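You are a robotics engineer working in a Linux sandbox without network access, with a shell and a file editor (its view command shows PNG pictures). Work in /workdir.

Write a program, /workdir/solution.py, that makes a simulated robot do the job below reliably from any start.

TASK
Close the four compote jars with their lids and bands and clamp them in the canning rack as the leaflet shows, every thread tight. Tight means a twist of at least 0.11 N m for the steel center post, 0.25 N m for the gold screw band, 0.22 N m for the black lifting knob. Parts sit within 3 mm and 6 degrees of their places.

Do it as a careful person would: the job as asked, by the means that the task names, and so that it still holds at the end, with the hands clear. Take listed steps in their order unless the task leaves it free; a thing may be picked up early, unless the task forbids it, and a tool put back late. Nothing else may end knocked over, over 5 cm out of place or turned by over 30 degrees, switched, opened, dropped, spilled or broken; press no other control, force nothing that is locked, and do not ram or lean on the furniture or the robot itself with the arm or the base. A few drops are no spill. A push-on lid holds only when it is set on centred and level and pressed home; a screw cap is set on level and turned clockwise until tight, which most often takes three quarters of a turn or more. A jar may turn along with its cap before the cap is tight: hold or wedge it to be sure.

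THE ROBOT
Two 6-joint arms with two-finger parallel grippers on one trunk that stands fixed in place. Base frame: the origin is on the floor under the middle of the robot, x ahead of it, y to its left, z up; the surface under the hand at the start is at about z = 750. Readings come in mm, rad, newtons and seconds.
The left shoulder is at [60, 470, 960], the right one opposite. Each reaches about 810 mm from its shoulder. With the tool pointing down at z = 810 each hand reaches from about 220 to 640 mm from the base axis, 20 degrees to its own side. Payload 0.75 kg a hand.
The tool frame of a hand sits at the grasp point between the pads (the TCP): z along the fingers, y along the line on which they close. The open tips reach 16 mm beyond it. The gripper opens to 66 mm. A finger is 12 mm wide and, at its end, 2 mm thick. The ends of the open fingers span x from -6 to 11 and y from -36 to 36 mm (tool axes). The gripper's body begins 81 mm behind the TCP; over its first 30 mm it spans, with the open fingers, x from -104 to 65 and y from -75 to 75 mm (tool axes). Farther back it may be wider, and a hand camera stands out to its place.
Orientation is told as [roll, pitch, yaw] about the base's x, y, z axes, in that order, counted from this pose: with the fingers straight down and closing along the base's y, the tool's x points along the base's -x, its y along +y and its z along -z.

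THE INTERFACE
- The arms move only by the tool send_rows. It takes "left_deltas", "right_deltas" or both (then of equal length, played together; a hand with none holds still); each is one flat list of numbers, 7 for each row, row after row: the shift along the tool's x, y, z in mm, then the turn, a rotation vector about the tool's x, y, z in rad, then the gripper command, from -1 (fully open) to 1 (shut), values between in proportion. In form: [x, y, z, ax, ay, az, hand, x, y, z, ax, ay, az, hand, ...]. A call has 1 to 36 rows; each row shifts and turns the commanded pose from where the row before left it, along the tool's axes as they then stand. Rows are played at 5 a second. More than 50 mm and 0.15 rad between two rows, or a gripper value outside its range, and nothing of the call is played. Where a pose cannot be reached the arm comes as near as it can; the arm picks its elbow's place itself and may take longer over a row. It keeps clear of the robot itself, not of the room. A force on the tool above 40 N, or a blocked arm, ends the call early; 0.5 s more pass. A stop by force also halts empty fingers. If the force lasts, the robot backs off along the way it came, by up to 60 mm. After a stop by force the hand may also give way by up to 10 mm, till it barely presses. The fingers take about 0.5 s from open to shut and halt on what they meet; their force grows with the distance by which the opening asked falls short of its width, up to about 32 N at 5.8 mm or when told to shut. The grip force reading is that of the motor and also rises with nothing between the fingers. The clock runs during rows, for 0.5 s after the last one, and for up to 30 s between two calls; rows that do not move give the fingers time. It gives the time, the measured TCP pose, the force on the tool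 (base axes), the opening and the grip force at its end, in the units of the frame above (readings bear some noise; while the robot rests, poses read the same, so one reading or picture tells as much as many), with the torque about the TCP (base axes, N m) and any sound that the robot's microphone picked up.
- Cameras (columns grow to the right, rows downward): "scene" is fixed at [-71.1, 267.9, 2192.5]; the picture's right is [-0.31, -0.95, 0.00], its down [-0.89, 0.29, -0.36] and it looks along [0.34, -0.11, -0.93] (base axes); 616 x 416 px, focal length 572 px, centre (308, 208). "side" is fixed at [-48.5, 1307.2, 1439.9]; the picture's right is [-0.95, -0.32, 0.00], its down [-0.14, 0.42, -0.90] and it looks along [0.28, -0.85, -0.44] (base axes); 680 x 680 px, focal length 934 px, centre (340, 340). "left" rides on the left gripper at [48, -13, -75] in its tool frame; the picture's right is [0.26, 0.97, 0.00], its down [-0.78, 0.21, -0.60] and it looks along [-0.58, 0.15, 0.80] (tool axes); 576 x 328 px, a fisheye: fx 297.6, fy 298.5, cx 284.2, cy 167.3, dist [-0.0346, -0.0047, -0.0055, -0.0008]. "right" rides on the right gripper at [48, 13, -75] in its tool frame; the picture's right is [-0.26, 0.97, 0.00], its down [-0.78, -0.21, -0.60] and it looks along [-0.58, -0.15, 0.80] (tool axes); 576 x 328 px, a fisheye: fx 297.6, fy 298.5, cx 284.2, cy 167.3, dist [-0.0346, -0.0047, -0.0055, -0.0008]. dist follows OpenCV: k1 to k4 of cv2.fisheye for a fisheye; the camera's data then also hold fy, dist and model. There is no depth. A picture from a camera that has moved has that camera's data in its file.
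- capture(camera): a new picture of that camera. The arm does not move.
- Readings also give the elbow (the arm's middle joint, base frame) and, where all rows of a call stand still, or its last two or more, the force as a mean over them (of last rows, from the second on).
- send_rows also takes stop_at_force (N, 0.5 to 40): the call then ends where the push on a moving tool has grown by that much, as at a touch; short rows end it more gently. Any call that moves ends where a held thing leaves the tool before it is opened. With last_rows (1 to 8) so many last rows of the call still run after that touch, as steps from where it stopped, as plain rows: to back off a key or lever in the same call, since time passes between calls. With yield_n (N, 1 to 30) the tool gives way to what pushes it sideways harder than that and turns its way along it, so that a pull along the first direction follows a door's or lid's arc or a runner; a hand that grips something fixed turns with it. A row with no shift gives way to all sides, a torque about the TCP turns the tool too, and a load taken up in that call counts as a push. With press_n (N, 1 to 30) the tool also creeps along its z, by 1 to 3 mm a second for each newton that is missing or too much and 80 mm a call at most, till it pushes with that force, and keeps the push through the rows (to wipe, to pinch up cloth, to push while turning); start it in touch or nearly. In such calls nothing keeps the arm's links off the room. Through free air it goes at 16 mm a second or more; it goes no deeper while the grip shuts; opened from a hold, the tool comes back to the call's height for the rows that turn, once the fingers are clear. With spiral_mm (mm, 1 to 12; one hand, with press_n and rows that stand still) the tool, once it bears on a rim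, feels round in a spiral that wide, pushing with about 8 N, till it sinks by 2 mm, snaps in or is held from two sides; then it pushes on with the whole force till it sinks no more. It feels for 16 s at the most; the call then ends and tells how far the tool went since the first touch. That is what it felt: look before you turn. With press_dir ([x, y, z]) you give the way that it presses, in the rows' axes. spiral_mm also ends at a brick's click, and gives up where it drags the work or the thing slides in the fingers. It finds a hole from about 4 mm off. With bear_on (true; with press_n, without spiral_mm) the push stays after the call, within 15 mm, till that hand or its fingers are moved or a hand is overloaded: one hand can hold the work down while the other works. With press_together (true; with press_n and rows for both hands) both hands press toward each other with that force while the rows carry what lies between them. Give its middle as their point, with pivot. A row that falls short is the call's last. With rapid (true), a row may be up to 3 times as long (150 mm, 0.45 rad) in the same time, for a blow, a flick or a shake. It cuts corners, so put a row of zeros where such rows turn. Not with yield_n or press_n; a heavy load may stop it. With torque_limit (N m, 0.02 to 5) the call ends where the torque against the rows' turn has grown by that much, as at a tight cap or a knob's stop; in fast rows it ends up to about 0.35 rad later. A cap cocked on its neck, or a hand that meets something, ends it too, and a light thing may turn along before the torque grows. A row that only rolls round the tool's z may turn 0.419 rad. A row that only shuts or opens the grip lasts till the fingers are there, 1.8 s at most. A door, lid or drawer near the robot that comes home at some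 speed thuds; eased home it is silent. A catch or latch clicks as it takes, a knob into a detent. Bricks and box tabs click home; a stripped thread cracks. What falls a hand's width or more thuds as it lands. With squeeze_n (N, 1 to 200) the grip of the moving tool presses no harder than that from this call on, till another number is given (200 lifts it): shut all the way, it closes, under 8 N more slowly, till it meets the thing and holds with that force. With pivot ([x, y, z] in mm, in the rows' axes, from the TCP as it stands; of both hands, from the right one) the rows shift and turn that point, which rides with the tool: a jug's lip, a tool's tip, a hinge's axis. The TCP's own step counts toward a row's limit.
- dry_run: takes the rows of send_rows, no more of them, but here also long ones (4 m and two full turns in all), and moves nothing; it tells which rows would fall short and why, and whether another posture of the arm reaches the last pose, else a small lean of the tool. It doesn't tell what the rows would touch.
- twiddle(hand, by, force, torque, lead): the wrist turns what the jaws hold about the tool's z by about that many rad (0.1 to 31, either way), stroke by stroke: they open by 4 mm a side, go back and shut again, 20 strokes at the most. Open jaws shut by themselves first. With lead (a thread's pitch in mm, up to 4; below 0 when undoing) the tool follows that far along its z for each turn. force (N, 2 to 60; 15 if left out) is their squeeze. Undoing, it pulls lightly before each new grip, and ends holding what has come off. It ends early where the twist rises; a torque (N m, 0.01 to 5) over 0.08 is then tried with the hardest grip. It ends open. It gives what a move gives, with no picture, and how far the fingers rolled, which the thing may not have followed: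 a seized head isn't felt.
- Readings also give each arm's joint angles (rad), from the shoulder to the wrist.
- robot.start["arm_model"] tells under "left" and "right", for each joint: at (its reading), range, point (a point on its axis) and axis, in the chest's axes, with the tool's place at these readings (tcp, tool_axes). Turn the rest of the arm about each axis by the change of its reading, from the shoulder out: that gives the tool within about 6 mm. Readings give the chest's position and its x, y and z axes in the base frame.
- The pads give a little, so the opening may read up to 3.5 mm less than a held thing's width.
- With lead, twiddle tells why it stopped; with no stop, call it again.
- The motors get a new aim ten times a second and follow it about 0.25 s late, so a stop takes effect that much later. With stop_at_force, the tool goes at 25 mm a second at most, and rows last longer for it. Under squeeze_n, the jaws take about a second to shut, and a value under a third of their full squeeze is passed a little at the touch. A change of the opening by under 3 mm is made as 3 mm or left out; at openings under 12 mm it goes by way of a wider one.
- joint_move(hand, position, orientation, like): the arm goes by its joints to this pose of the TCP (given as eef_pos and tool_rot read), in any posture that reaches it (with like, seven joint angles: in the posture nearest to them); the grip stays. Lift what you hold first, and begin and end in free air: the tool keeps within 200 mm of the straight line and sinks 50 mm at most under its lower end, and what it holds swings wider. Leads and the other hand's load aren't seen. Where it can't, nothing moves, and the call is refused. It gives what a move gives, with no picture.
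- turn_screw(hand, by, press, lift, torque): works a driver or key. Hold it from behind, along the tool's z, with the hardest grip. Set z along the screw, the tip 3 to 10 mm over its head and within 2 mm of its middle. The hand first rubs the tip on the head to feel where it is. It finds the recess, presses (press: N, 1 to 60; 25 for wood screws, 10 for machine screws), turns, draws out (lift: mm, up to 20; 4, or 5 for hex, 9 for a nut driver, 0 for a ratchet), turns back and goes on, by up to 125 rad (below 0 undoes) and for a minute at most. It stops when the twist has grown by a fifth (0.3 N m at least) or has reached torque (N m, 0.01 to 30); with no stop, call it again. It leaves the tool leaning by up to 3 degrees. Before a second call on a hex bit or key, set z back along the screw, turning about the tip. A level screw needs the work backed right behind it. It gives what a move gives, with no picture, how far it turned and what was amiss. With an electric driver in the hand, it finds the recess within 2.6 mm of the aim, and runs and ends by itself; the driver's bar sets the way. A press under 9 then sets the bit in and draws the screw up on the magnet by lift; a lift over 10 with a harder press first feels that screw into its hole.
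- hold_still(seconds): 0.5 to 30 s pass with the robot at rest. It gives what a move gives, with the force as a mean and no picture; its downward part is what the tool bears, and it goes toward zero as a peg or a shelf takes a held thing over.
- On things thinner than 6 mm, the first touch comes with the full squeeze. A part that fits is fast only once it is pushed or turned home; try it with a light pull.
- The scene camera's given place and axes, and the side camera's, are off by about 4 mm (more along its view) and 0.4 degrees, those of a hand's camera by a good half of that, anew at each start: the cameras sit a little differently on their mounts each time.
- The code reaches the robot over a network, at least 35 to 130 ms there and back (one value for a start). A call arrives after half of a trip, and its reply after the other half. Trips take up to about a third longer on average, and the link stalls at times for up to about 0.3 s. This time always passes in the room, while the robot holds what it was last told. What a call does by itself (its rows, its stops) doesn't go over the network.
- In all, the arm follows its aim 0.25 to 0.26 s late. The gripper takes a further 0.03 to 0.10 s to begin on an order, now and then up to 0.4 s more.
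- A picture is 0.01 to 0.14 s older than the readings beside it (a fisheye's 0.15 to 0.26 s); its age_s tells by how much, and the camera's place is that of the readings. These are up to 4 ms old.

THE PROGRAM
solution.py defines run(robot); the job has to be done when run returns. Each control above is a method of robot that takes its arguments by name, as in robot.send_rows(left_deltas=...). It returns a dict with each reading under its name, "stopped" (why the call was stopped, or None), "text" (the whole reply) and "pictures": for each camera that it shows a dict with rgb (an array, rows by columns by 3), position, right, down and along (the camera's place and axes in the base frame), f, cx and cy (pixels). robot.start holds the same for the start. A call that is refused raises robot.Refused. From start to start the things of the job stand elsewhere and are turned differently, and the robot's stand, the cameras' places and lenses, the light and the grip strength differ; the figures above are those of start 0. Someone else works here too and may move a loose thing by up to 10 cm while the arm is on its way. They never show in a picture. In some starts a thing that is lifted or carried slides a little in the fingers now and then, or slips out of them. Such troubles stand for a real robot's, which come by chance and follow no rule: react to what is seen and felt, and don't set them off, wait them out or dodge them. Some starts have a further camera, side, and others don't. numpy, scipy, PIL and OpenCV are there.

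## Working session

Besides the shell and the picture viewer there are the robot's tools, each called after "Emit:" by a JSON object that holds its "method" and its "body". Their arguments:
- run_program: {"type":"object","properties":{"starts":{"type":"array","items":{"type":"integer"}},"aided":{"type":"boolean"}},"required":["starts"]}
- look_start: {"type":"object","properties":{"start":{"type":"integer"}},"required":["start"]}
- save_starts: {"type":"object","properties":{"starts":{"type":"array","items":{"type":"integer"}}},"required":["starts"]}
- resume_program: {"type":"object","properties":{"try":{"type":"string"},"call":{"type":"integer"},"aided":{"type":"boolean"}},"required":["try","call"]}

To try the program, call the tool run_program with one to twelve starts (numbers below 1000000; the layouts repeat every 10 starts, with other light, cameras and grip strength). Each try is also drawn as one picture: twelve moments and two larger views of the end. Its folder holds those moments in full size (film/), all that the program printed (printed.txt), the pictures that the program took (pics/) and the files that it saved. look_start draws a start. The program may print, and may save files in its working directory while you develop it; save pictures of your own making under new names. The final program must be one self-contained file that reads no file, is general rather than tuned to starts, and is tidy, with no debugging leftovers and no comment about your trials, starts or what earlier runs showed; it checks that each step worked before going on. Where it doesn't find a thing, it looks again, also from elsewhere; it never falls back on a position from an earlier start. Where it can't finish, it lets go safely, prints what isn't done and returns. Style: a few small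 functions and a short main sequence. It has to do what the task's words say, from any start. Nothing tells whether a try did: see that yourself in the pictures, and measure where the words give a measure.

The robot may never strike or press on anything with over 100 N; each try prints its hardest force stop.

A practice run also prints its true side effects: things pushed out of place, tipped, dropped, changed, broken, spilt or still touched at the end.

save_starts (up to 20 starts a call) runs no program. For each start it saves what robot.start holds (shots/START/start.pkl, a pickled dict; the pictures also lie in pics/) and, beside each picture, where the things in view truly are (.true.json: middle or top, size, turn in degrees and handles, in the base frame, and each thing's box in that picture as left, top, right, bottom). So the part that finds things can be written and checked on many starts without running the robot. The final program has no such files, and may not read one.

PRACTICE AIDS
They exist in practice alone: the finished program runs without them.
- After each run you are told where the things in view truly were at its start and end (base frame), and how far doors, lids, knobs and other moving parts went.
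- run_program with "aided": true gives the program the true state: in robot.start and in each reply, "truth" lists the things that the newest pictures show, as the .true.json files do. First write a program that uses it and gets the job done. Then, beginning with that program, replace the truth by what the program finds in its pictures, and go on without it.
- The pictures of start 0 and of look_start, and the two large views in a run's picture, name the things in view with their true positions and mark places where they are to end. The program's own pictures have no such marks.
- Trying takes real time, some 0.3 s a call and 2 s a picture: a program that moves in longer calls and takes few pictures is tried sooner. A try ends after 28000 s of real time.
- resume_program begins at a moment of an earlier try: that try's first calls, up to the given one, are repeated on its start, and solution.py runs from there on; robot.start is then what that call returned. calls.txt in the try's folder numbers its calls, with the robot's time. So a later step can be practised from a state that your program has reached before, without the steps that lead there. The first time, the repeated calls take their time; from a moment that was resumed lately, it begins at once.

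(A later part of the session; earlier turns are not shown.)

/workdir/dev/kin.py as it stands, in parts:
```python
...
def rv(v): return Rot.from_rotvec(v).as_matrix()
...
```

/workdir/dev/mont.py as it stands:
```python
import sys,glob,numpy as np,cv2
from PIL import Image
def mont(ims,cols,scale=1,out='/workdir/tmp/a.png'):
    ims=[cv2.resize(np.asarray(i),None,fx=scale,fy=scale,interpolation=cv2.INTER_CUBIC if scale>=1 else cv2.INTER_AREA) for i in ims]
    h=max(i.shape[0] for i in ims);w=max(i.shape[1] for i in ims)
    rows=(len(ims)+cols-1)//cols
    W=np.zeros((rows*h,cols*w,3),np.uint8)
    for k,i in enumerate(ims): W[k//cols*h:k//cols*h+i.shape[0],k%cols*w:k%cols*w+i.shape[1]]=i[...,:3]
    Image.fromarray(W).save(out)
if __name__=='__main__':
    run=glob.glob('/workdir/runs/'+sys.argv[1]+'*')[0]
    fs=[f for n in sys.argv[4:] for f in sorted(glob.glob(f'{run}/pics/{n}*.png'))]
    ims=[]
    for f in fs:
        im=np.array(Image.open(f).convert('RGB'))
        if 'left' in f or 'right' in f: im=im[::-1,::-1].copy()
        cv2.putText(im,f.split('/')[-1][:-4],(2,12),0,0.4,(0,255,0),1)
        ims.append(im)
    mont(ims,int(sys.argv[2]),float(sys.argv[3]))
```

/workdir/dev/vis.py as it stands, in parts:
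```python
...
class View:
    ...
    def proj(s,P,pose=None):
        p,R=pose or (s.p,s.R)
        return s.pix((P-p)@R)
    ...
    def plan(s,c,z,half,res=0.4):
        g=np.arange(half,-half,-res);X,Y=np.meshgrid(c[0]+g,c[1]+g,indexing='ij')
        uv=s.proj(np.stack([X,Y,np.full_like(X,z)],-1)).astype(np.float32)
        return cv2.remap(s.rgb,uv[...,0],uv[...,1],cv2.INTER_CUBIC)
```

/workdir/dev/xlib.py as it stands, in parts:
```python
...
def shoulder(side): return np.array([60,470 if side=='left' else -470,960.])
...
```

```bash
cd /workdir; cut -c1-230 runs/005*/printed.txt | sed 's/M \[.*\] gap/gap/; s/  */ /g' | grep -v '^$'
```

```text
go r [ 350. -300. 1000.] err [-0.2 -0.7 -2.1] dq [-0.27 0.17 0.21 0.31 -0.1 -0.04] F [3.0, 2.4, 0.3] gap 66.1 0.0 
go l [480. 180. 950.] err [0.6 1.2 2. ] dq [ 0.06 -0.19 -0.05 0.23 0.12 -0.08] F [-3.7, 3.1, -0.5] gap 66.1 0.0 
go l [480. 180. 880.] err [ 1.4 -0.8 5.1] dq [-0.06 -0.34 -0.41 0.21 0.26 -0.35] F [1.0, -1.1, 1.6] gap 66.1 0.0 
go l [480. 180. 878.] err [ 2. -1.1 5. ] dq [-0.05 -0.2 -0.64 0.21 0.35 -0.34] F [0.6, 0.1, 1.5] gap 66.1 0.0 
go l [480. 180. 876.] err [ 1.9 -1.3 5.7] dq [-0.08 -0.24 -0.71 0.21 0.46 -0.37] F [0.9, 0.1, 1.9] gap 66.1 0.1 
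go l [480. 180. 874.] err [ 1.3 -0.9 4.6] dq [-0.08 -0.33 -0.34 0.21 0.18 -0.37] F [-0.5, 0.3, 1.7] gap 66.1 0.1 
go l [480. 180. 877.] err [ 1.1 -0.8 1.2] dq [-0.09 -0.03 -0.18 0.24 -0.12 -0.4 ] F [-1.0, 0.4, 0.4] gap 66.1 0.1 
go l [480. 180. 880.] err [ 0.1 0.2 -1.9] dq [-0.03 0.19 0.05 0.15 -0.14 -0.25] F [-2.2, 0.5, -0.6] gap 66.1 0.0 
go l [480. 180. 883.] err [-1. 0.9 -3.9] dq [-0.06 0.42 0.03 0.2 0.17 -0.29] F [-3.1, 1.7, -1.3] gap 66.1 0.0 
go l [480. 180. 886.] err [-1.5 1.1 -5.8] dq [-0.08 0.54 0.2 0.23 0.05 -0.32] F [-0.9, 1.4, -0.8] gap 66.1 0.1 
go l [480. 180. 889.] err [-1.8 1.3 -8.3] dq [-0.06 0.74 0.34 0.18 -0.12 -0.34] F [-1.9, 0.5, -2.1] gap 66.1 0.1 
go l [480. 180. 892.] err [-1.2 0.7 -8.3] dq [-0.08 0.91 0.05 0.18 0. -0.35] F [-0.4, 0.5, -0.8] gap 66.1 0.1 
go l [480. 180. 895.] err [ -1.8 1.5 -10.9] dq [-0.03 1.04 0.33 0.14 -0.16 -0.29] F [-1.1, 0.5, -3.0] gap 66.1 0.0 
go l [480. 180. 898.] err [ -1.7 1.3 -11.9] dq [-0.06 1.21 0.23 0.2 -0.11 -0.34] F [1.8, -1.3, -1.8] gap 66.1 0.1 
go l [480. 180. 901.] err [ -1.8 1.4 -12.9] dq [-0.04 1.29 0.28 0.13 -0.15 -0.23] F [-0.2, -0.4, -2.6] gap 66.1 0.0 
go l [480. 180. 904.] err [ -1.8 1.3 -13.7] dq [-0.04 1.43 0.2 0.12 -0.08 -0.23] F [0.7, 0.1, -2.2] gap 66.1 0.1 
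go l [480. 180. 901.] err [ -1.5 1.1 -10.4] dq [-0.06 1.26 -0.16 0.18 0.35 -0.27] F [2.0, -2.4, -0.2] gap 66.1 0.1 
go l [480. 180. 898.] err [-0.1 0.4 -7.4] dq [-0.01 1.13 -0.53 0.11 0.45 -0.21] F [2.6, -1.4, 0.0] gap 66.1 0.0 
go l [480. 180. 895.] err [ 0.5 -0.2 -5.7] dq [-0.06 0.9 -0.46 0.2 0.18 -0.28] F [2.6, -2.1, 0.7] gap 66.1 0.1 
go l [480. 180. 892.] err [ 0.6 -0.2 -3.6] dq [-0.04 0.68 -0.49 0.17 0.27 -0.26] F [3.0, -2.4, 0.2] gap 66.1 0.0 
go l [480. 180. 889.] err [ 1.1 -0.6 -0.9] dq [-0.05 0.5 -0.71 0.18 0.47 -0.33] F [0.3, -0.4, 0.4] gap 66.1 0.0 
go l [480. 180. 886.] err [ 2. -1.2 1.2] dq [-0.05 0.39 -0.94 0.17 0.52 -0.26] F [2.2, -0.8, 1.4] gap 66.1 0.1 
go l [480. 180. 883.] err [ 1.7 -1.1 2.4] dq [-0.08 0.19 -0.81 0.23 0.5 -0.32] F [2.1, -1.2, 1.2] gap 66.1 0.1 
go l [480. 180. 880.] err [ 1.8 -1.2 3.8] dq [-0.07 0.01 -0.77 0.21 0.48 -0.3 ] F [0.5, -1.0, 0.9] gap 66.1 0.1 
go l [480. 180. 877.] err [ 2.6 -1.5 5.1] dq [-0.03 0.01 -1.03 0.14 0.63 -0.3 ] F [-0.2, -0.4, 1.5] gap 66.1 0.0 
go l [480. 180. 874.] err [ 2.1 -1.5 4.4] dq [-0.06 -0.04 -0.81 0.14 0.45 -0.33] F [-0.2, -0.4, 1.4] gap 66.1 0.1 
go l [482. 180. 874.] err [-0.3 -1. 2.8] dq [-0.17 -0.29 -0.05 0.17 0.1 -0.4 ] F [-2.2, 2.1, 1.2] gap 66.1 0.0 
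go l [484. 180. 874.] err [-1.2 -1. 0.8] dq [-0.23 -0.16 0.13 0.17 0. -0.51] F [-4.1, 3.2, -0.6] gap 66.1 0.0 
go l [486. 180. 874.] err [-0.8 -0.7 0.5] dq [-0.18 -0.11 0.1 0.17 -0.02 -0.46] F [-4.4, 2.0, -0.4] gap 66.1 0.0 
go l [488. 180. 874.] err [-2. -0.7 0.9] dq [-0.25 -0.34 0.44 0.17 -0.13 -0.41] F [-4.7, 2.2, -0.7] gap 66.1 0.1 
go l [490. 180. 874.] err [-1.6 -0.7 0.1] dq [-0.22 -0.23 0.39 0.17 -0.19 -0.39] F [-4.0, 3.0, 0.4] gap 66.1 0.1 
go l [492. 180. 874.] err [-1.2 -0.4 0.9] dq [-0.17 -0.24 0.26 0.17 -0.05 -0.33] F [-3.9, 2.6, -0.3] gap 66.1 0.2 
go l [494. 180. 874.] err [-0.6 -0.7 0.5] dq [-0.19 -0.15 0.17 0.23 -0.15 -0.37] F [-3.9, 3.0, -0.2] gap 66.1 0.1 
go l [492. 180. 874.] err [ 1.5 -0.7 0.5] dq [-0.06 0.23 -0.51 0.23 0.16 -0.24] F [-1.2, 1.0, 0.0] gap 66.1 0.0 
go l [490. 180. 874.] err [ 1.9 0.4 -2.3] dq [ 0.11 0.6 -0.63 0.13 0.25 -0.05] F [2.7, -1.5, 0.7] gap 66.1 0.1 
go l [488. 180. 874.] err [ 1. 2. -6.3] dq [ 0.24 0.93 -0.41 0.03 0.26 0.11] F [3.4, -2.1, -0.9] gap 66.1 0.1 
go l [486. 180. 874.] err [ 0.9 1.4 -8.5] dq [ 0.15 1.21 -0.48 0.09 0.16 0.01] F [4.1, -3.1, -0.2] gap 66.1 0.1 
go l [484. 180. 874.] err [ 0.3 0.7 -10.5] dq [ 0.04 1.59 -0.76 0.11 0.42 -0.22] F [5.6, -4.0, -0.2] gap 66.1 0.0 
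go l [482. 180. 874.] err [ 0.5 1.7 -11.1] dq [ 0.15 1.55 -0.55 0.11 0.26 -0.11] F [4.8, -3.0, -0.4] gap 66.1 0.1 
go l [480. 180. 874.] err [ 1.2 1.7 -11.2] dq [ 0.19 1.67 -0.75 0.11 0.33 -0.07] F [4.3, -2.6, -0.4] gap 66.1 0.0 
go l [480. 182. 874.] err [ 0.2 0. -10.8] dq [-0.03 1.67 -0.82 0.11 0.41 -0.29] F [4.8, -4.6, -1.1] gap 66.1 0.1 
go l [480. 184. 874.] err [ -1.2 -0.4 -10.8] dq [-0.16 1.48 -0.48 0.11 0.25 -0.3 ] F [4.5, -4.2, -0.9] gap 66.1 0.1 
go l [480. 186. 874.] err [ -1.5 -0.1 -10.9] dq [-0.15 1.41 -0.31 0.12 0.16 -0.41] F [5.3, -3.3, -0.3] gap 66.1 0.0 
go l [480. 188. 874.] err [ -1.1 -0.3 -10.8] dq [-0.14 1.49 -0.47 0.12 0.24 -0.29] F [4.4, -4.3, -0.9] gap 66.1 0.0 
go l [480. 190. 874.] err [ -0.6 -0.7 -10.1] dq [-0.15 1.56 -0.75 0.13 0.44 -0.3 ] F [5.5, -4.1, -0.8] gap 66.1 0.1 
go l [480. 192. 874.] err [ -1.8 -1.4 -10.7] dq [-0.29 1.49 -0.48 0.13 0.25 -0.45] F [4.8, -3.4, -1.0] gap 66.1 0.0 
go l [480. 190. 874.] err [ -1.8 0.6 -10.6] dq [-0.11 1.26 -0.09 0.13 0.09 -0.26] F [1.9, -1.7, -1.5] gap 66.1 0.1 
go l [480. 188. 874.] err [ -1.7 2.6 -10.4] dq [ 0.08 1.01 0.32 0.16 -0.11 -0.09] F [0.9, 0.4, -1.2] gap 66.1 0.0 
go l [480. 186. 874.] err [-1.2 2.5 -8.6] dq [ 0.1 0.77 0.37 0.14 -0.22 -0.05] F [-1.6, -0.1, -1.5] gap 66.1 0.0 
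go l [480. 184. 874.] err [-1. 3.1 -7. ] dq [ 0.15 0.55 0.43 0.21 -0.15 -0.03] F [-1.8, 0.8, -1.2] gap 66.1 0.1 
go l [480. 182. 874.] err [-1.1 2.5 -5. ] dq [ 0.11 0.38 0.33 0.14 0.01 -0.1 ] F [-3.6, 2.6, -0.3] gap 66.1 0.1 
go l [480. 180. 874.] err [-0.3 2.6 -3.2] dq [ 0.18 0.12 0.44 0.11 -0.2 -0.08] F [-2.4, 1.7, -1.1] gap 66.1 0.0 
time 29.591010093688965
go l [548. 200.9 880. ] err [-0.4 -0.4 1.7] dq [-0.01 -0.04 -0.24 -0.16 0.36 -0.04] F [-5.3, 1.8, -0.5] gap 66.1 0.0 
go l [521. 215. 880.] err [ 0.3 0.9 -11.3] dq [ 0.08 1.72 -0.9 0.07 0.56 0.17] F [6.5, -2.8, -1.3] gap 66.1 0.0 
go l [495.6 205.1 880. ] err [ 0.4 0.9 -10.4] dq [ 0.08 1.67 -0.89 0.07 0.63 -0.06] F [5.2, -2.4, -0.1] gap 66.1 0.1 
go l [485. 180. 880.] err [-1.8 0.6 -4.8] dq [-0.14 0.59 -0.09 0.22 0.41 0.03] F [-1.2, 0.8, 0.7] gap 66.1 0.0 
go l [495.6 154.9 880. ] err [-0.5 0.6 1.3] dq [-0.06 -0.09 -0.1 0.21 0.38 0.02] F [-4.1, 3.6, -0.4] gap 66.1 0.0 
go l [521. 145. 880.] err [-0.7 -1.2 1.6] dq [-0.23 0.03 -0.37 0.25 0.38 0.14] F [-5.0, 4.7, -0.3] gap 66.1 0.1 
go l [463.7 180. 861.8] err [ 0. 0.9 -8.4] dq [ 0.07 1.29 -0.65 -0.47 0.6 0.13] F [3.0, -2.9, -2.4] gap 66.1 0.0 
go l [473.5 211.8 861.8] err [-0.9 -0.4 -7.1] dq [-0.18 0.99 -0.29 0.55 0.2 -0.8 ] F [3.0, -2.4, -1.0] gap 66.1 0.1 
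go l [499.6 232.5 861.8] err [-2.7 -0.5 0.7] dq [-0.1 -0.39 0.55 -0.33 -0.06 0.32] F [-3.5, 1.7, 0.1] gap 66.1 0.0 
go l [434.7 238.3 852.8] err [ 0.6 -0.4 -4.7] dq [ 0.01 0.83 -0.42 0.23 -0.21 -0.22] F [2.6, -1.6, -2.5] gap 66.1 0.1 
go l [416.7 180. 852.8] err [18.4 57.1 -4.8] dq [ 24.68 -7.11 14.67 -260.54 -19.24 303.91] F [2.2, -1.3, -2.8] gap 66.1 0.1 
UNREACHABLE [530.12 173.07 880.41] 624.99180072662
go l [500. 330. 900.] err [-47. -81.3 -48.3] dq [ -9.67 -10.67 42.16 -136.41 -62.42 158.56] F [0.8, 0.1, -1.0] gap 0.0 24.5 
go l [520. 330. 800.] err [ 6.4 -126.3 3.2] dq [ -11.35 -4.77 23.1 -142.02 -50.75 162.81] F [-2.4, 1.5, 0.5] gap 0.0 24.9 
go l [520. 330. 785.] err [ 14.6 -133.1 9.5] dq [ -11.61 -3.88 20.11 -142.66 -48.91 163.25] F [-1.1, 0.9, 2.0] gap 0.0 24.6 
go l [520. 330. 780.] err [ 18.4 -135.8 11.8] dq [ -11.7 -3.49 18.91 -143.31 -48.33 163.91] F [-2.7, 1.9, 3.2] gap 0.0 24.3 
go l [520. 330. 775.] err [ 21.3 -138. 15.1] dq [ -11.74 -3.37 17.96 -142.31 -47.75 162.83] F [-2.8, 2.2, 5.0] gap 0.0 24.6 
go l [520. 330. 770.] err [ 24.5 -140.7 18.2] dq [ -11.85 -3.17 16.95 -143.19 -47.15 163.66] F [-4.3, 2.1, 7.1] gap 0.0 24.3 
go l [520. 330. 765.] err [ 27.9 -143.2 20.9] dq [ -11.93 -2.91 15.88 -143.52 -46.6 163.96] F [-4.5, 1.6, 8.0] gap 0.0 24.1 
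go l [520. 330. 760.] err [ 32.2 -147.1 23.3] dq [ -12.05 -2.43 14.52 -143.46 -45.93 164.08] F [-3.2, 0.3, 6.9] gap 0.0 25.1 
go l [520. 330. 755.] err [ 35.4 -150. 26. ] dq [ -12.13 -2.17 13.51 -143.84 -45.21 164.19] F [-2.1, 0.7, 7.1] gap 0.0 24.6 
go l [520. 330. 750.] err [ 40. -152. 31.1] dq [ -12.11 -2.17 12.43 -143.95 -44.74 164.29] F [-3.1, 1.2, 10.2] gap 0.0 24.9 
go l [520. 330. 745.] err [ 45.6 -155.3 35.8] dq [ -12.11 -1.91 10.98 -142.92 -44.21 163.15] F [-3.0, 0.6, 12.6] gap 0.0 24.8 
go l [520. 330. 740.] err [ 49.6 -157.6 40.8] dq [ -12.09 -1.94 9.96 -141.66 -43.72 161.8 ] F [-1.5, 1.3, 15.1] gap 0.0 25.2 
go l [520. 330. 735.] err [ 54.4 -160.6 45.8] dq [ -12.05 -1.82 8.74 -139.84 -43.06 160.03] F [-2.9, 1.9, 15.3] gap 0.0 24.1 
go l [520. 330. 730.] err [ 56.4 -161.4 50.5] dq [ -12.07 -2.15 8.3 -140.39 -42.68 160.47] F [-12.6, 8.0, 23.3] gap 0.0 24.8 
go l [520. 330. 725.] err [ 59.5 -159.8 56.2] dq [ -11.88 -2.66 7.84 -138.84 -42.71 158.56] F [1.4, -0.4, 0.0] gap 0.0 0.0 ['stopped in row 3 (left hand): the force on the tool passed its limit at 44
go l [520. 330. 900.] err [ 0.6 -1.8 -5.6] dq [ 0. 1.01 -0.26 -1.32 0.46 1.28] F [2.8, -1.6, -1.9] gap 0.0 0.1 
go l [520. 330. 900.] err [ 0.3 -1.8 -5.5] dq [-0.01 0.95 -0.2 -1.34 0.45 1.3 ] F [2.5, -0.6, -2.2] gap 16.0 0.0 
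go l [520. 330. 900.] err [ 0.1 -1.9 -5.4] dq [-0.03 0.91 -0.16 -1.34 0.44 1.29] F [2.6, -1.0, -1.8] gap 33.1 0.1 
go l [520. 330. 900.] err [-0.2 -1.7 -5.3] dq [-0.01 0.84 0.03 -2.3 0.4 2.41] F [3.5, -0.4, -1.0] gap 49.0 0.1 
go l [520. 180. 900.] err [-5.4 -0.6 1.7] dq [-0.16 -0.83 1.04 -6.64 -0.13 6.78] F [-3.0, 1.5, 1.8] gap 0.0 25.6 
go l [520. 232. 800.] err [ 1. -3.2 7.6] dq [-0.18 -0.83 -0.06 1. 0.02 -0.91] F [-0.2, 0.0, 1.2] gap 0.0 25.7 
go l [520. 232. 780.] err [-1.4 -1.5 4.7] dq [-0.1 -0.77 0.38 1.08 -0.01 -1.14] F [-0.8, 0.9, 2.2] gap 0.0 25.5 
go l [520. 257. 780.] err [ -3. -18.4 3.4] dq [-1.86 0.21 -0.63 0.28 0.87 -0.03] F [4.9, -5.9, 2.0] gap 0.0 25.2 
go l [520. 272. 780.] err [ -5.8 -28.2 5.1] dq [-3.01 0.14 -0.71 0.1 1.14 -0.12] F [3.9, -8.7, 1.7] gap 0.0 25.8 
go l [520. 287. 780.] err [ -6.8 -30.5 5.5] dq [-3.4 -0.01 -0.51 -0.43 1.13 0.22] F [3.6, -9.2, 2.2] gap 0.0 25.3 
go l [520. 232. 780.] err [-4.7 -3. 2.5] dq [-0.44 -0.6 0.92 -0.19 0.72 0.12] F [-2.5, 2.2, 1.9] gap 0.0 25.8 
go l [520. 232. 880.] err [ -6.2 -1.7 -10.7] dq [-0.29 0.81 0.86 -5.77 0.52 4.87] F [1.1, 0.0, -1.5] gap 0.0 25.2 
go l [ 400. 350. 1000.] err [-0.3 -0.9 -0.5] dq [ 0.14 0.01 0.38 -2.02 -0.24 1.95] F [2.4, -1.0, 0.5] gap 65.7 0.2 
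```

```bash
cd /workdir; cat > tmp/t2.py <<'E'
import sys; sys.path.insert(0,'/workdir/dev')
from vis import *; from mont import mont
D=pickle.load(open('runs/005_start8/log.pkl','rb'))
print([(i,r['tag']) for i,r in enumerate(D['log']) if r['tag']!='rack'])
L=D['log']
ims=[]
for c in (D['start']['pictures']['scene'],L[-1]['pic']):
    v=View(c); im=v.plan((520,180),780,120,0.73).copy()
    cv2.circle(im,(164,164),int(85/.73),(0,255,0),1)
    ims.append(im)
ims=[np.hstack(ims)[:328]]+[L[i]['pic']['rgb'][::-1,::-1] for i in(-4,-3,18)]
mont(ims,2,1)
E
python3 tmp/t2.py
```

```text
[(21, 'shut'), (22, 'press'), (23, 'gap'), (24, 'gap'), (25, 'gap'), (26, 'pocket'), (27, 'pocket'), (28, 'scene'), (29, 'scene')]
```

View /workdir/tmp/a.png

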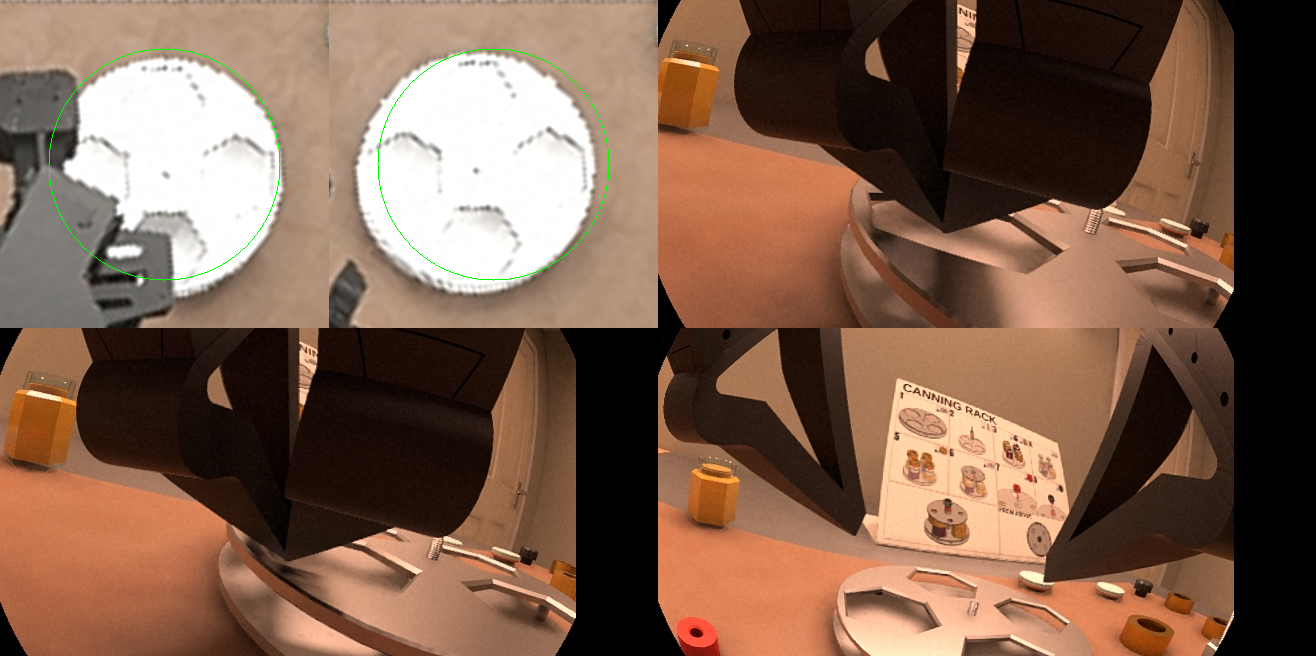

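```bash
cd /workdir
cat >> dev/vis.py <<'E'
def circle(r,z,n,c=(0,0),sign=1):
    a=np.arange(n)*2*np.pi/n;u=np.stack([np.cos(a),np.sin(a),0*a],1)
    return u*r+[c[0],c[1],z],u*sign      # points, direction away from the bright face
def hexagon(af,z,n,c=(0,0),a0=0,sign=1):
    P=[];N=[]
    for k in range(6):
        a=a0+k*np.pi/3;u=np.array([np.cos(a),np.sin(a),0]);t=np.array([-u[1],u[0],0])
        for s in np.linspace(-.4,.4,n): P.append(u*af/2+t*s*af/np.sqrt(3)+[c[0],c[1],z]);N.append(u*sign)
    return np.array(P),np.array(N)
def cat(parts): return [np.concatenate(x) for x in zip(*parts)]
def search(v,uv,nrm,rng,pol=1):
    s=np.arange(-rng,rng+.01,.5)
    pts=uv[:,None]+nrm[:,None]*s[None,:,None]
    t=nrm[:,::-1]*[1,-1]
    g=v.im.mean(2);prof=0
    for k in(-1,0,1):
        q=pts+t[:,None]*k
        prof=prof+map_coordinates(g,[q[...,1],q[...,0]],order=1,mode='nearest')/3
    d=-np.gradient(prof,axis=1)*2*pol
    sc=d*np.exp(-.5*(s/rng*1.2)**2)
    i=np.clip(sc.argmax(1),1,len(s)-2);r=np.arange(len(uv))
    a,b,c=d[r,i-1],d[r,i],d[r,i+1]
    off=s[i]+.5*np.clip(.5*(a-c)/np.minimum(a-2*b+c,-1e-6),-1,1)
    return off,b,prof
def normals(v,P,N,pose):
    uv=v.proj(P,pose);T=np.cross(N,[0,0,1.])
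    t=v.proj(P+T*.1,pose)-uv;n=t[:,::-1]*[1,-1];n/=np.linalg.norm(n,axis=1)[:,None]
    n*=np.sign(((v.proj(P+N*.1,pose)-uv)*n).sum(1))[:,None]
    return uv,n
E
cat > tmp/t3.py <<'E'
import sys; sys.path.insert(0,'/workdir/dev')
from vis import *; from mont import mont
D=pickle.load(open('runs/005_start8/log.pkl','rb'))
L=D['log'][:19]
def rack(g):
    R,af,d=g
    return cat([circle(R,0,90)]+[hexagon(af,0,5,(d*np.cos(a),d*np.sin(a)),a,-1) for a in np.arange(4)*np.pi/2])
C=np.array([514,180,782.]);g=np.array([85,53.5,52.])
V=[View(r['pic']) for r in L]
X=np.zeros((len(V),6));X[:,5]=.05
def pose(v,x): return v.p+x[:3],rv(x[3:])@v.R
obs=[None]*len(V)
for it,rng in enumerate([25,20,15,10,8,6,4,3,2,2,2]):
    P,N=rack(g);P=P+C
    for i,v in enumerate(V):
        if it==0:
            v.dark=cv2.dilate((v.im.max(2)<75).astype(np.uint8),np.ones((7,7)))
            best=None
            gi=cv2.GaussianBlur(v.im.mean(2),(0,0),1.2)
            for dx in range(-8,9,2):
              for dy in range(-8,9,2):
                for dz in range(-9,10,3):
                    x=X[i]+[dx,dy,dz,0,0,0]+np.r_[np.cross([0,0,.05],v.p-C),0,0,0]
                    uv,n=normals(v,P,N,pose(v,x))
                    a=uv-1.5*n;b=uv+1.5*n
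                    ok=(uv>3).all(1)&(uv<[572,324]).all(1);k=np.clip(uv,0,[575,327]).astype(int);ok&=v.dark[k[:,1],k[:,0]]==0
                    sc=np.clip(map_coordinates(gi,a.T[::-1],order=1)-map_coordinates(gi,b.T[::-1],order=1),-10,25)[ok].sum()
                    if best is None or sc>best[0]:best=(sc,x)
            X[i]=best[1]
        uv,n=normals(v,P,N,pose(v,X[i]))
        off,st,_=search(v,uv,n,min(rng,6))
        k=np.clip(uv,0,[575,327]).astype(int)
        ok=(uv>3).all(1)&(uv<[572,324]).all(1)&(v.dark[k[:,1],k[:,0]]==0)&(st>4)
        obs[i]=(ok,uv+n*off[:,None],n)
    def res(i,x,g):
        ok,t,n=obs[i]
        return ((V[i].proj(rack(g)[0]+C,pose(V[i],x))-t)*n).sum(1)[ok]
    if it>5:
        r=least_squares(lambda h:np.concatenate([res(i,X[i],np.r_[85,h]) for i in range(len(V))]),g[1:],loss='cauchy',f_scale=.5);g[1:]=r.x
    for i in range(len(V)):
        X[i]=least_squares(lambda x:res(i,x,g),X[i],loss='cauchy',f_scale=max(.4,min(rng,6)/4),x_scale=[1,1,1,.01,.01,.01]).x
print(g)
ims=[];out=[]
for i,v in enumerate(V):
    o=L[i]['read'];mp=np.array(o['left_eef_pos']);p,R=pose(v,X[i])
    tcp=p+R@v.R.T@(mp-v.p)
    print(i,mp,np.array(o['left_tool_rot']),'dcam',X[i,:3],'dtcp',tcp-mp,'deg',np.degrees(X[i,3:]),obs[i][0].sum(),np.median(np.abs(res(i,X[i],g))).round(2))
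    im=cv2.resize(v.rgb,None,fx=2,fy=2,interpolation=cv2.INTER_CUBIC)
    for q,k in zip(v.proj(rack(g)[0]+C,(p,R)),obs[i][0]): cv2.circle(im,tuple((q*2+.5).round().astype(int)),1,(0,255,0) if k else (0,0,255),-1)
    ims.append(im[::-1,::-1])
mont([ims[i] for i in(0,3,9,15)],2,.75)
E
time python3 tmp/t3.py
```

```text
[85.   54.55 53.21]
0 [480.6 181.2 952. ] [ 0. -0.  0.] dcam [5.11 3.88 4.26] dtcp [0.88 5.26 1.93] deg [-0.96  2.55  3.26] 169 0.15
1 [481.4 179.2 885.1] [-0.   -0.01  0.  ] dcam [3.7  3.35 3.48] dtcp [-0.15  5.16  1.43] deg [-0.9   2.2   3.64] 153 0.15
2 [481.3 179.1 878.6] [-0.   -0.01  0.  ] dcam [3.8  3.31 4.18] dtcp [0.01 5.09 2.16] deg [-0.94  2.17  3.66] 152 0.14
3 [478.2 181.3 890.3] [0.02 0.02 0.  ] dcam [3.73 3.44 3.18] dtcp [-0.22  5.11  1.21] deg [-0.87  2.19  3.63] 164 0.12
4 [482.1 178.5 878.4] [-0.   -0.01  0.  ] dcam [3.88 3.05 4.23] dtcp [0.1  4.86 2.23] deg [-0.91  2.16  3.66] 152 0.13
5 [493.4 179.3 874.5] [ 0. -0.  0.] dcam [3.15 3.18 3.09] dtcp [-0.53  4.88  1.13] deg [-0.95  2.1   3.6 ] 143 0.12
6 [481.2 181.7 862.8] [0.01 0.02 0.  ] dcam [4.08 3.27 2.54] dtcp [0.22 5.09 0.62] deg [-0.85  2.11  3.71] 149 0.12
7 [478.2 190.6 863.3] [0.01 0.02 0.  ] dcam [3.41 2.88 2.95] dtcp [-0.37  4.72  1.1 ] deg [-0.85  2.05  3.76] 150 0.13
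8 [479.7 182.6 870.8] [0.01 0.   0.  ] dcam [3.46 3.13 3.12] dtcp [-0.38  5.05  1.16] deg [-0.83  2.15  3.75] 150 0.13
9 [547.6 200.5 881.7] [ 0.  -0.  -2.5] dcam [-4.18  3.8  -0.7 ] dtcp [-4.48  0.15  1.37] deg [-1.49  2.    3.31] 161 0.18
10 [521.3 215.9 868.7] [-0.02  0.01 -1.6 ] dcam [-1.64  1.2   0.43] dtcp [-1.28  0.08  1.17] deg [-1.36  1.94  3.57] 150 0.14
11 [496.  206.  869.6] [-0.01  0.02 -0.8 ] dcam [1.87 1.19 2.39] dtcp [0.61 2.18 1.42] deg [-1.21  2.02  3.64] 158 0.16
12 [483.2 180.6 875.2] [ 0.01  0.01 -0.  ] dcam [3.56 3.3  3.22] dtcp [-0.28  5.06  1.27] deg [-0.88  2.14  3.66] 151 0.12
13 [495.1 155.5 881.3] [ 0.  -0.   0.8] dcam [3.01 6.64 2.75] dtcp [-2.72  6.77  1.15] deg [-0.93  2.29  3.52] 158 0.15
14 [520.3 143.8 881.6] [-0.   -0.    1.59] dcam [0.64 9.2  1.88] dtcp [-5.29  6.77  1.56] deg [-1.18  2.46  3.27] 147 0.12
15 [463.7 180.9 853.4] [ 0.01 -0.48  0.  ] dcam [3.93 4.48 1.8 ] dtcp [ 1.32  9.91 -0.5 ] deg [-1.19  1.44  4.76] 134 0.22
16 [472.6 211.4 854.7] [ 0.   -0.48 -0.6 ] dcam [2.2  2.17 2.35] dtcp [2.51 5.76 0.46] deg [-1.91  2.3   4.06] 138 0.18
17 [496.9 232.  862.5] [-0.  -0.5 -1.2] dcam [2.05 1.37 3.79] dtcp [3.63 1.71 4.81] deg [-2.96  3.38  3.49] 126 0.42
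18 [435.3 237.9 848.1] [-0.   -0.89 -0.6 ] dcam [-14.95 -23.09  25.33] dtcp [-13.75 -16.99  17.12] deg [3.41 4.29 3.68] 67 0.85
real	0m15.132s
user	0m15.096s
sys	0m0.167s
```

View /workdir/tmp/a.png

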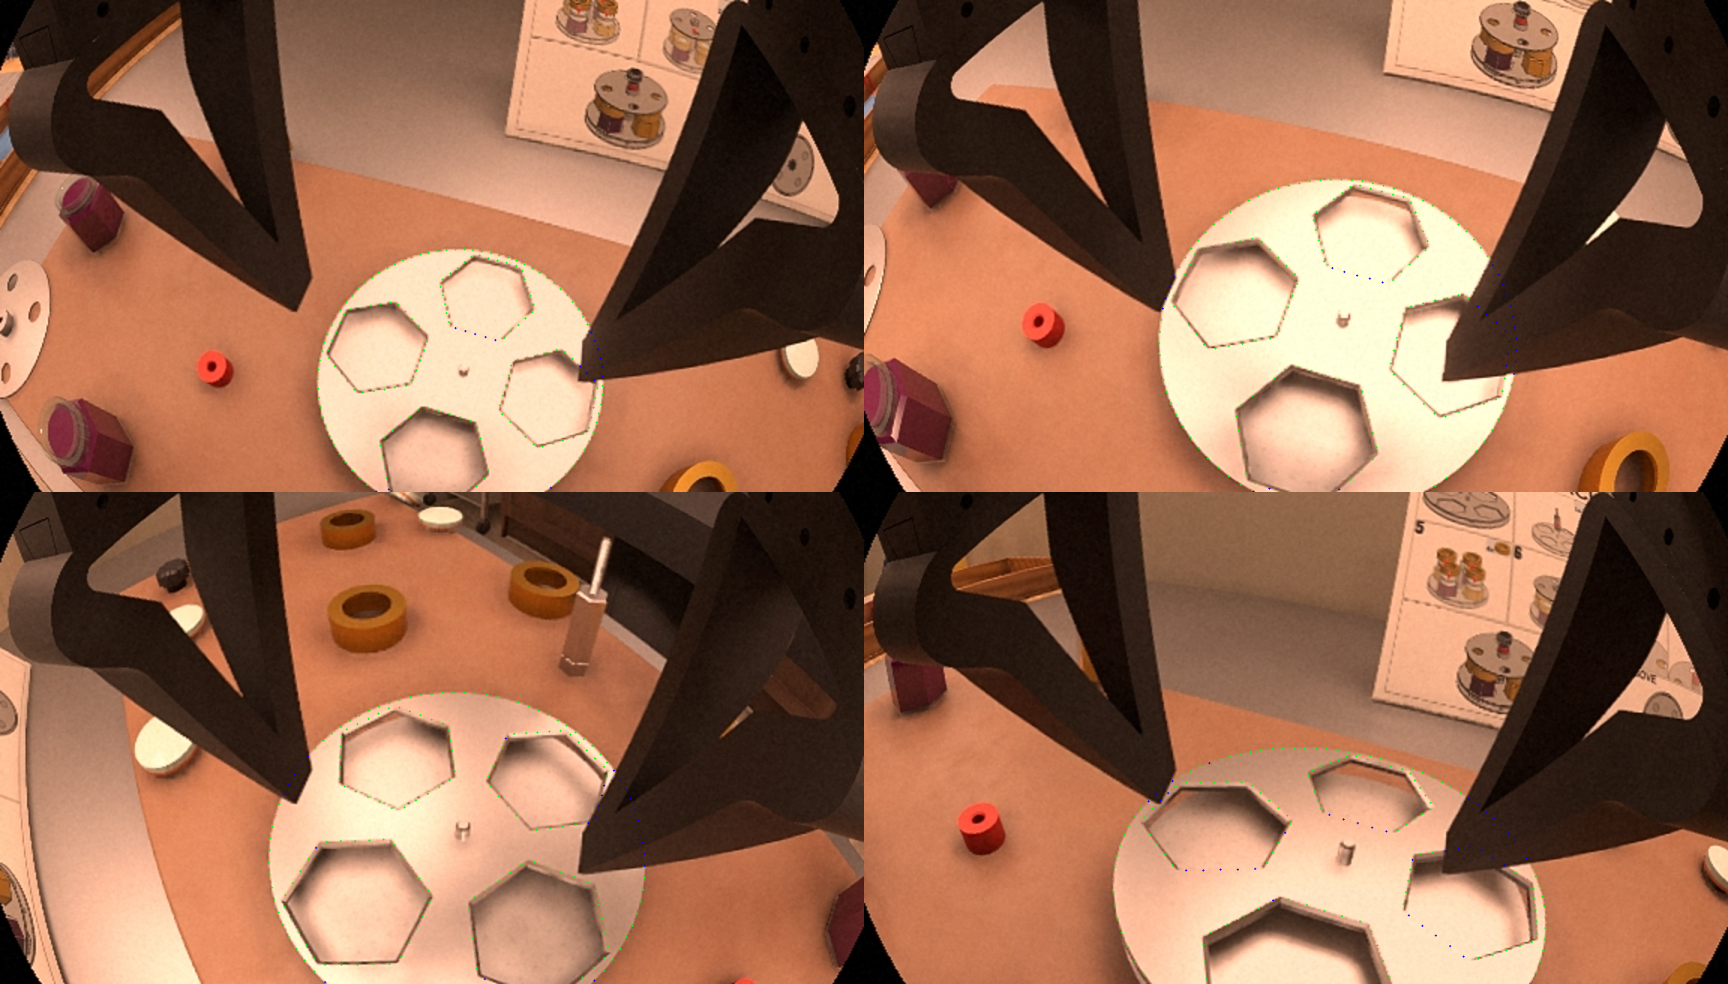

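```bash
cd /workdir
cat > dev/motion.py <<'E'
import numpy as np, cv2
from scipy.spatial.transform import Rotation

UPPER_ARM = np.array([59.5, 0.0, 300.0])
FOREARM, HAND = 300.0, 199.7
JOINT_LOW = np.array([-3.0, -1.75, 0.42, -2.2, 0.2, -3.0])
JOINT_HIGH = np.array([3.0, 1.2, 3.0, 2.2, 2.15, 3.0])
DOWN = np.diag([-1.0, 1.0, -1.0])

def rot(v):
    return cv2.Rodrigues(np.asarray(v, float))[0]
def rotvec(R):
    return Rotation.from_matrix(R).as_rotvec()
def rot_y(a):
    return rot([0, a, 0])
def rot_z(a):
    return rot([0, 0, a])
def pose(p=(0, 0, 0), R=np.eye(3)):
    T = np.eye(4)
    T[:3, :3], T[:3, 3] = R, p
    return T
inv = np.linalg.inv
def wrap(a, period=2*np.pi):
    return (a + period/2) % period - period/2

class Arm:
    def __init__(self, robot, side):
        self.robot, self.side = robot, side
        self.sign = 1 if side == 'left' else -1
        self.shoulder = np.array(robot.start['arm_model'][side]['point'][1]) + [0, 0, 960]
        self.grip = -1.0
        self.note(robot.start)
        self.aim = self.q.copy()
        self.slack = np.radians([0.2, 0.9, 0.7, 0.2, 0.35, 0.2])
        self.bias = np.radians([0.0, -0.6, 0.3, 0.0, -0.15, 0.0])
        self.way = np.zeros(6)

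    def forward(self, q):
        upper = rot_z(q[0]) @ rot_y(q[1])
        fore = upper @ rot_y(q[2])
        R = fore @ rot_z(q[3]) @ rot_y(q[4]) @ rot_z(q[5])
        return pose(self.shoulder + upper @ UPPER_ARM + fore[:, 2]*FOREARM + R[:, 2]*HAND, R)

    def inverse(self, T):
        w = T[:3, 3] - T[:3, 2]*HAND - self.shoulder
        a, crook = np.linalg.norm(UPPER_ARM), np.arctan2(UPPER_ARM[0], UPPER_ARM[2])
        bend = np.arccos(np.clip((w @ w - a*a - FOREARM**2)/(2*a*FOREARM), -1, 1))
        waist = np.arctan2(w[1], w[0])
        lift = (np.arctan2(np.hypot(w[0], w[1]), w[2]) - crook
                - np.arctan2(FOREARM*np.sin(bend), a + FOREARM*np.cos(bend)))
        M = (rot_z(waist) @ rot_y(lift + bend + crook)).T @ T[:3, :3]
        return np.array([waist, lift, bend + crook, np.arctan2(M[1, 2], M[0, 2]),
                         np.arccos(M[2, 2]), np.arctan2(M[2, 1], -M[2, 0])])

    def allows(self, q):
        return bool(np.all(q > JOINT_LOW) and np.all(q < JOINT_HIGH))

    def note(self, reply):
        get = lambda name: reply[f'{self.side}_{name}']
        self.reply = reply
        self.read = pose(get('eef_pos'), Rotation.from_euler('xyz', get('tool_rot')).as_matrix() @ DOWN)
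        self.q = self.inverse(self.read)
        self.gap, self.force, self.moment = get('finger_gap'), np.array(get('force')), np.array(get('moment'))

    def play(self, aims, rest=1, **options):
        """Send joint aims, one to a row, splitting steps that are too long."""
        rows, last = [], self.aim
        for aim in aims:
            assert np.all(aim > JOINT_LOW - [.04,.04,.15,.5,.1,.04]) and np.all(aim < JOINT_HIGH + .04), aim
            A, B = self.forward(last), self.forward(aim)
            n = int(1 + max(np.linalg.norm(B[:3, 3] - A[:3, 3])/42, np.linalg.norm(rotvec(A[:3, :3].T @ B[:3, :3]))/0.13, np.abs(aim-last).max()/0.25))
            for k in range(1, n + 1):
                B = self.forward(last + (aim - last)*k/n)
                D = inv(A) @ B
                rows.append([*D[:3, 3], *rotvec(D[:3, :3]), self.grip])
                A = B
            last = aim
        rows += [[0]*6 + [self.grip]]*rest
        self.aim = last
        for i in range(0, len(rows), 36):
            self.note(self.robot.send_rows(**{self.side + '_deltas': np.ravel(rows[i:i+36]).tolist()}, **options))
            if self.reply['stopped']:
                self.aim = self.q.copy()
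                return False
        return True

    def follow(self, path, rest=1, **options):
        """Follow joint targets, leading each joint by its friction."""
        aims, last, before = [], self.q, self.q
        for q in path:
            moves = np.abs(q - last) > 3e-4
            self.way = np.where(moves, np.sign(q - last), self.way)
            last = np.where(moves, q, last)
            aims.append(q + self.bias + self.slack*self.way)
        return self.play(aims, rest, **options)

    def line(self, T, step=30, start=None):
        """Joint targets along a path that is straight but for the swing about the shoulder."""
        def split(T):
            d = T[:3, 3] - self.shoulder
            az = np.arctan2(d[1], d[0])
            R = rot_z(-az) @ T[:3, :3] @ DOWN
            axis = np.cross([0, 0, 1], R[:, 2])
            lean = axis*np.arccos(np.clip(R[2, 2], -1, 1))/(np.linalg.norm(axis) + 1e-12)
            return np.array([az, np.hypot(d[0], d[1]), d[2], lean[0], lean[1], rotvec(rot(-lean) @ R)[2]])
        A = self.read if start is None else start
        a, b = split(A), split(T)
        n = int(1 + max(np.linalg.norm(T[:3, 3] - A[:3, 3])/step, (np.linalg.norm(b[3:] - a[3:]) + 0*abs(b[0]-a[0]))/0.11))
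        out = []
        for k in range(1, n + 1):
            c = a + (b - a)*k/n
            out.append(self.inverse(pose(self.shoulder + rot_z(c[0]) @ [c[1], 0, c[2]], rot_z(c[0]) @ rot([c[3], c[4], 0]) @ rot_z(c[5]) @ DOWN)))
        return out

    def go(self, T, step=30, rest=1, **options):
        path = self.line(T, step)
        if not all(self.allows(q) for q in path):
            print('cannot', T[:3, 3], [q.round(2) for q in path if not self.allows(q)][0])
            return False
        return self.follow(path, rest, **options)

    def resync(self):
        like = self.reply[self.side + '_joint angles']
        self.note(self.robot.joint_move(hand=self.side, position=self.read[:3, 3].tolist(),
            orientation=Rotation.from_matrix(self.read[:3, :3] @ DOWN).as_euler('xyz').tolist(), like=like)) if True else None

    def hand(self, p, spin=0, lean=0, toward=None):
        """Tool pose at p; spin and toward are counted from the direction away from the shoulder."""
        d = np.asarray(p, float) - self.shoulder
        az = np.arctan2(d[1], d[0])
        t = az + (spin if toward is None else toward)
        return pose(p, rot(np.array([np.sin(t), -np.cos(t), 0])*lean) @ rot_z(az + spin) @ DOWN)
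E
cat > dev/rec.py <<'E'
"""records every call of the robot for offline study"""
import pickle,time,sys,builtins
import numpy as np
np.set_printoptions(precision=2,suppress=True,linewidth=200)
class Rec:
    def __init__(s,robot):
        s._r=robot; s.start=robot.start; s.Refused=robot.Refused; s.calls=[]; s.n=0; s.f=open('log.txt','w'); s.extra={}
        s.pk=open('calls.pkl','wb'); pickle.dump(('start',{},robot.start,None),s.pk)
    def __getattr__(s,name):
        def f(**k):
            t=time.time()
            o=getattr(s._r,name)(**k); s.n+=1
            pickle.dump((name,k,o,dict(s.extra)),s.pk); s.pk.flush()
            return o
        return f
    def log(s,*a):
        print(f'[{s.n}]',*a,file=s.f,flush=True)
def load(run):
    import glob
    f=open(glob.glob(f'/workdir/runs/{run}*/calls.pkl')[0],'rb');out=[]
    while True:
        try: out.append(pickle.load(f))
        except EOFError: return out
def notes(o):
    return [l for l in o['text'].split('\n') if not l.startswith(('left','right','chest','time_s','stops so'))] or ''
E
cat > solution.py <<'E'
import sys; sys.path.insert(0,'/workdir/dev')
from motion import *; from rec import *
def run(robot):
    robot=Rec(robot)
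    L=Arm(robot,'left');R=Arm(robot,'right')
    things=robot.start['truth']
    def go(a,T,**k):
        ok=a.go(T,**k)
        robot.log(a.side[0],T[:3,3],'err',a.read[:3,3]-T[:3,3],'lag',np.degrees(a.aim-a.q),a.way,notes(a.reply))
        robot.extra[a.side]=a.read
        return ok
    def shot(a,tag):
        robot.extra['tag']=tag; robot.capture(camera=a.side)
    for a in (L,R):
        q=a.q.copy();a.resync();a.aim=q
        robot.log(a.reply['text'])
        go(a,a.hand([300,a.sign*620,1100]))
    robot.capture(camera='scene')
    robot.log(robot.dry_run(left_deltas=[0,0,400,0,0,0,-1])['text'])
    things=robot.capture(camera='scene')['truth']
    seen=set()
    for t in things:
        c=np.array(t['centre']);a=L if c[1]>0 else R
        r=np.hypot(*(c-a.shoulder)[:2])
        lean=max(0,np.arcsin(np.clip((r-575)/200,-1,1)))
        top=t['foot_top_z'][1]
        go(a,a.hand(a.read[:3,3]*[1,1,0]+[0,0,950]))
        go(a,a.hand([c[0],c[1],930],0,lean*1.3))
        T=a.hand([c[0],c[1],top],0,lean)@pose([12,0,-50]) 
        if go(a,T): shot(a,t['name'])
        if t['name'] not in seen and 380<r<560:
            seen.add(t['name'])
            for spin in (-1.2,1.2):
                if go(a,a.hand([c[0],c[1],top],spin,0)@pose([12,0,-45])): shot(a,t['name'])
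            if go(a,a.hand([c[0],c[1],top+20],0,.55)@pose([0,0,-35])): shot(a,t['name']+' low')
        go(a,pose(a.read[:3,3]*[1,1,0]+[0,0,930],a.hand(a.read[:3,3],0,lean*1.3)[:3,:3]))
        go(a,a.hand([300,a.sign*450,1000]))
E
```

```text
(no output)
```

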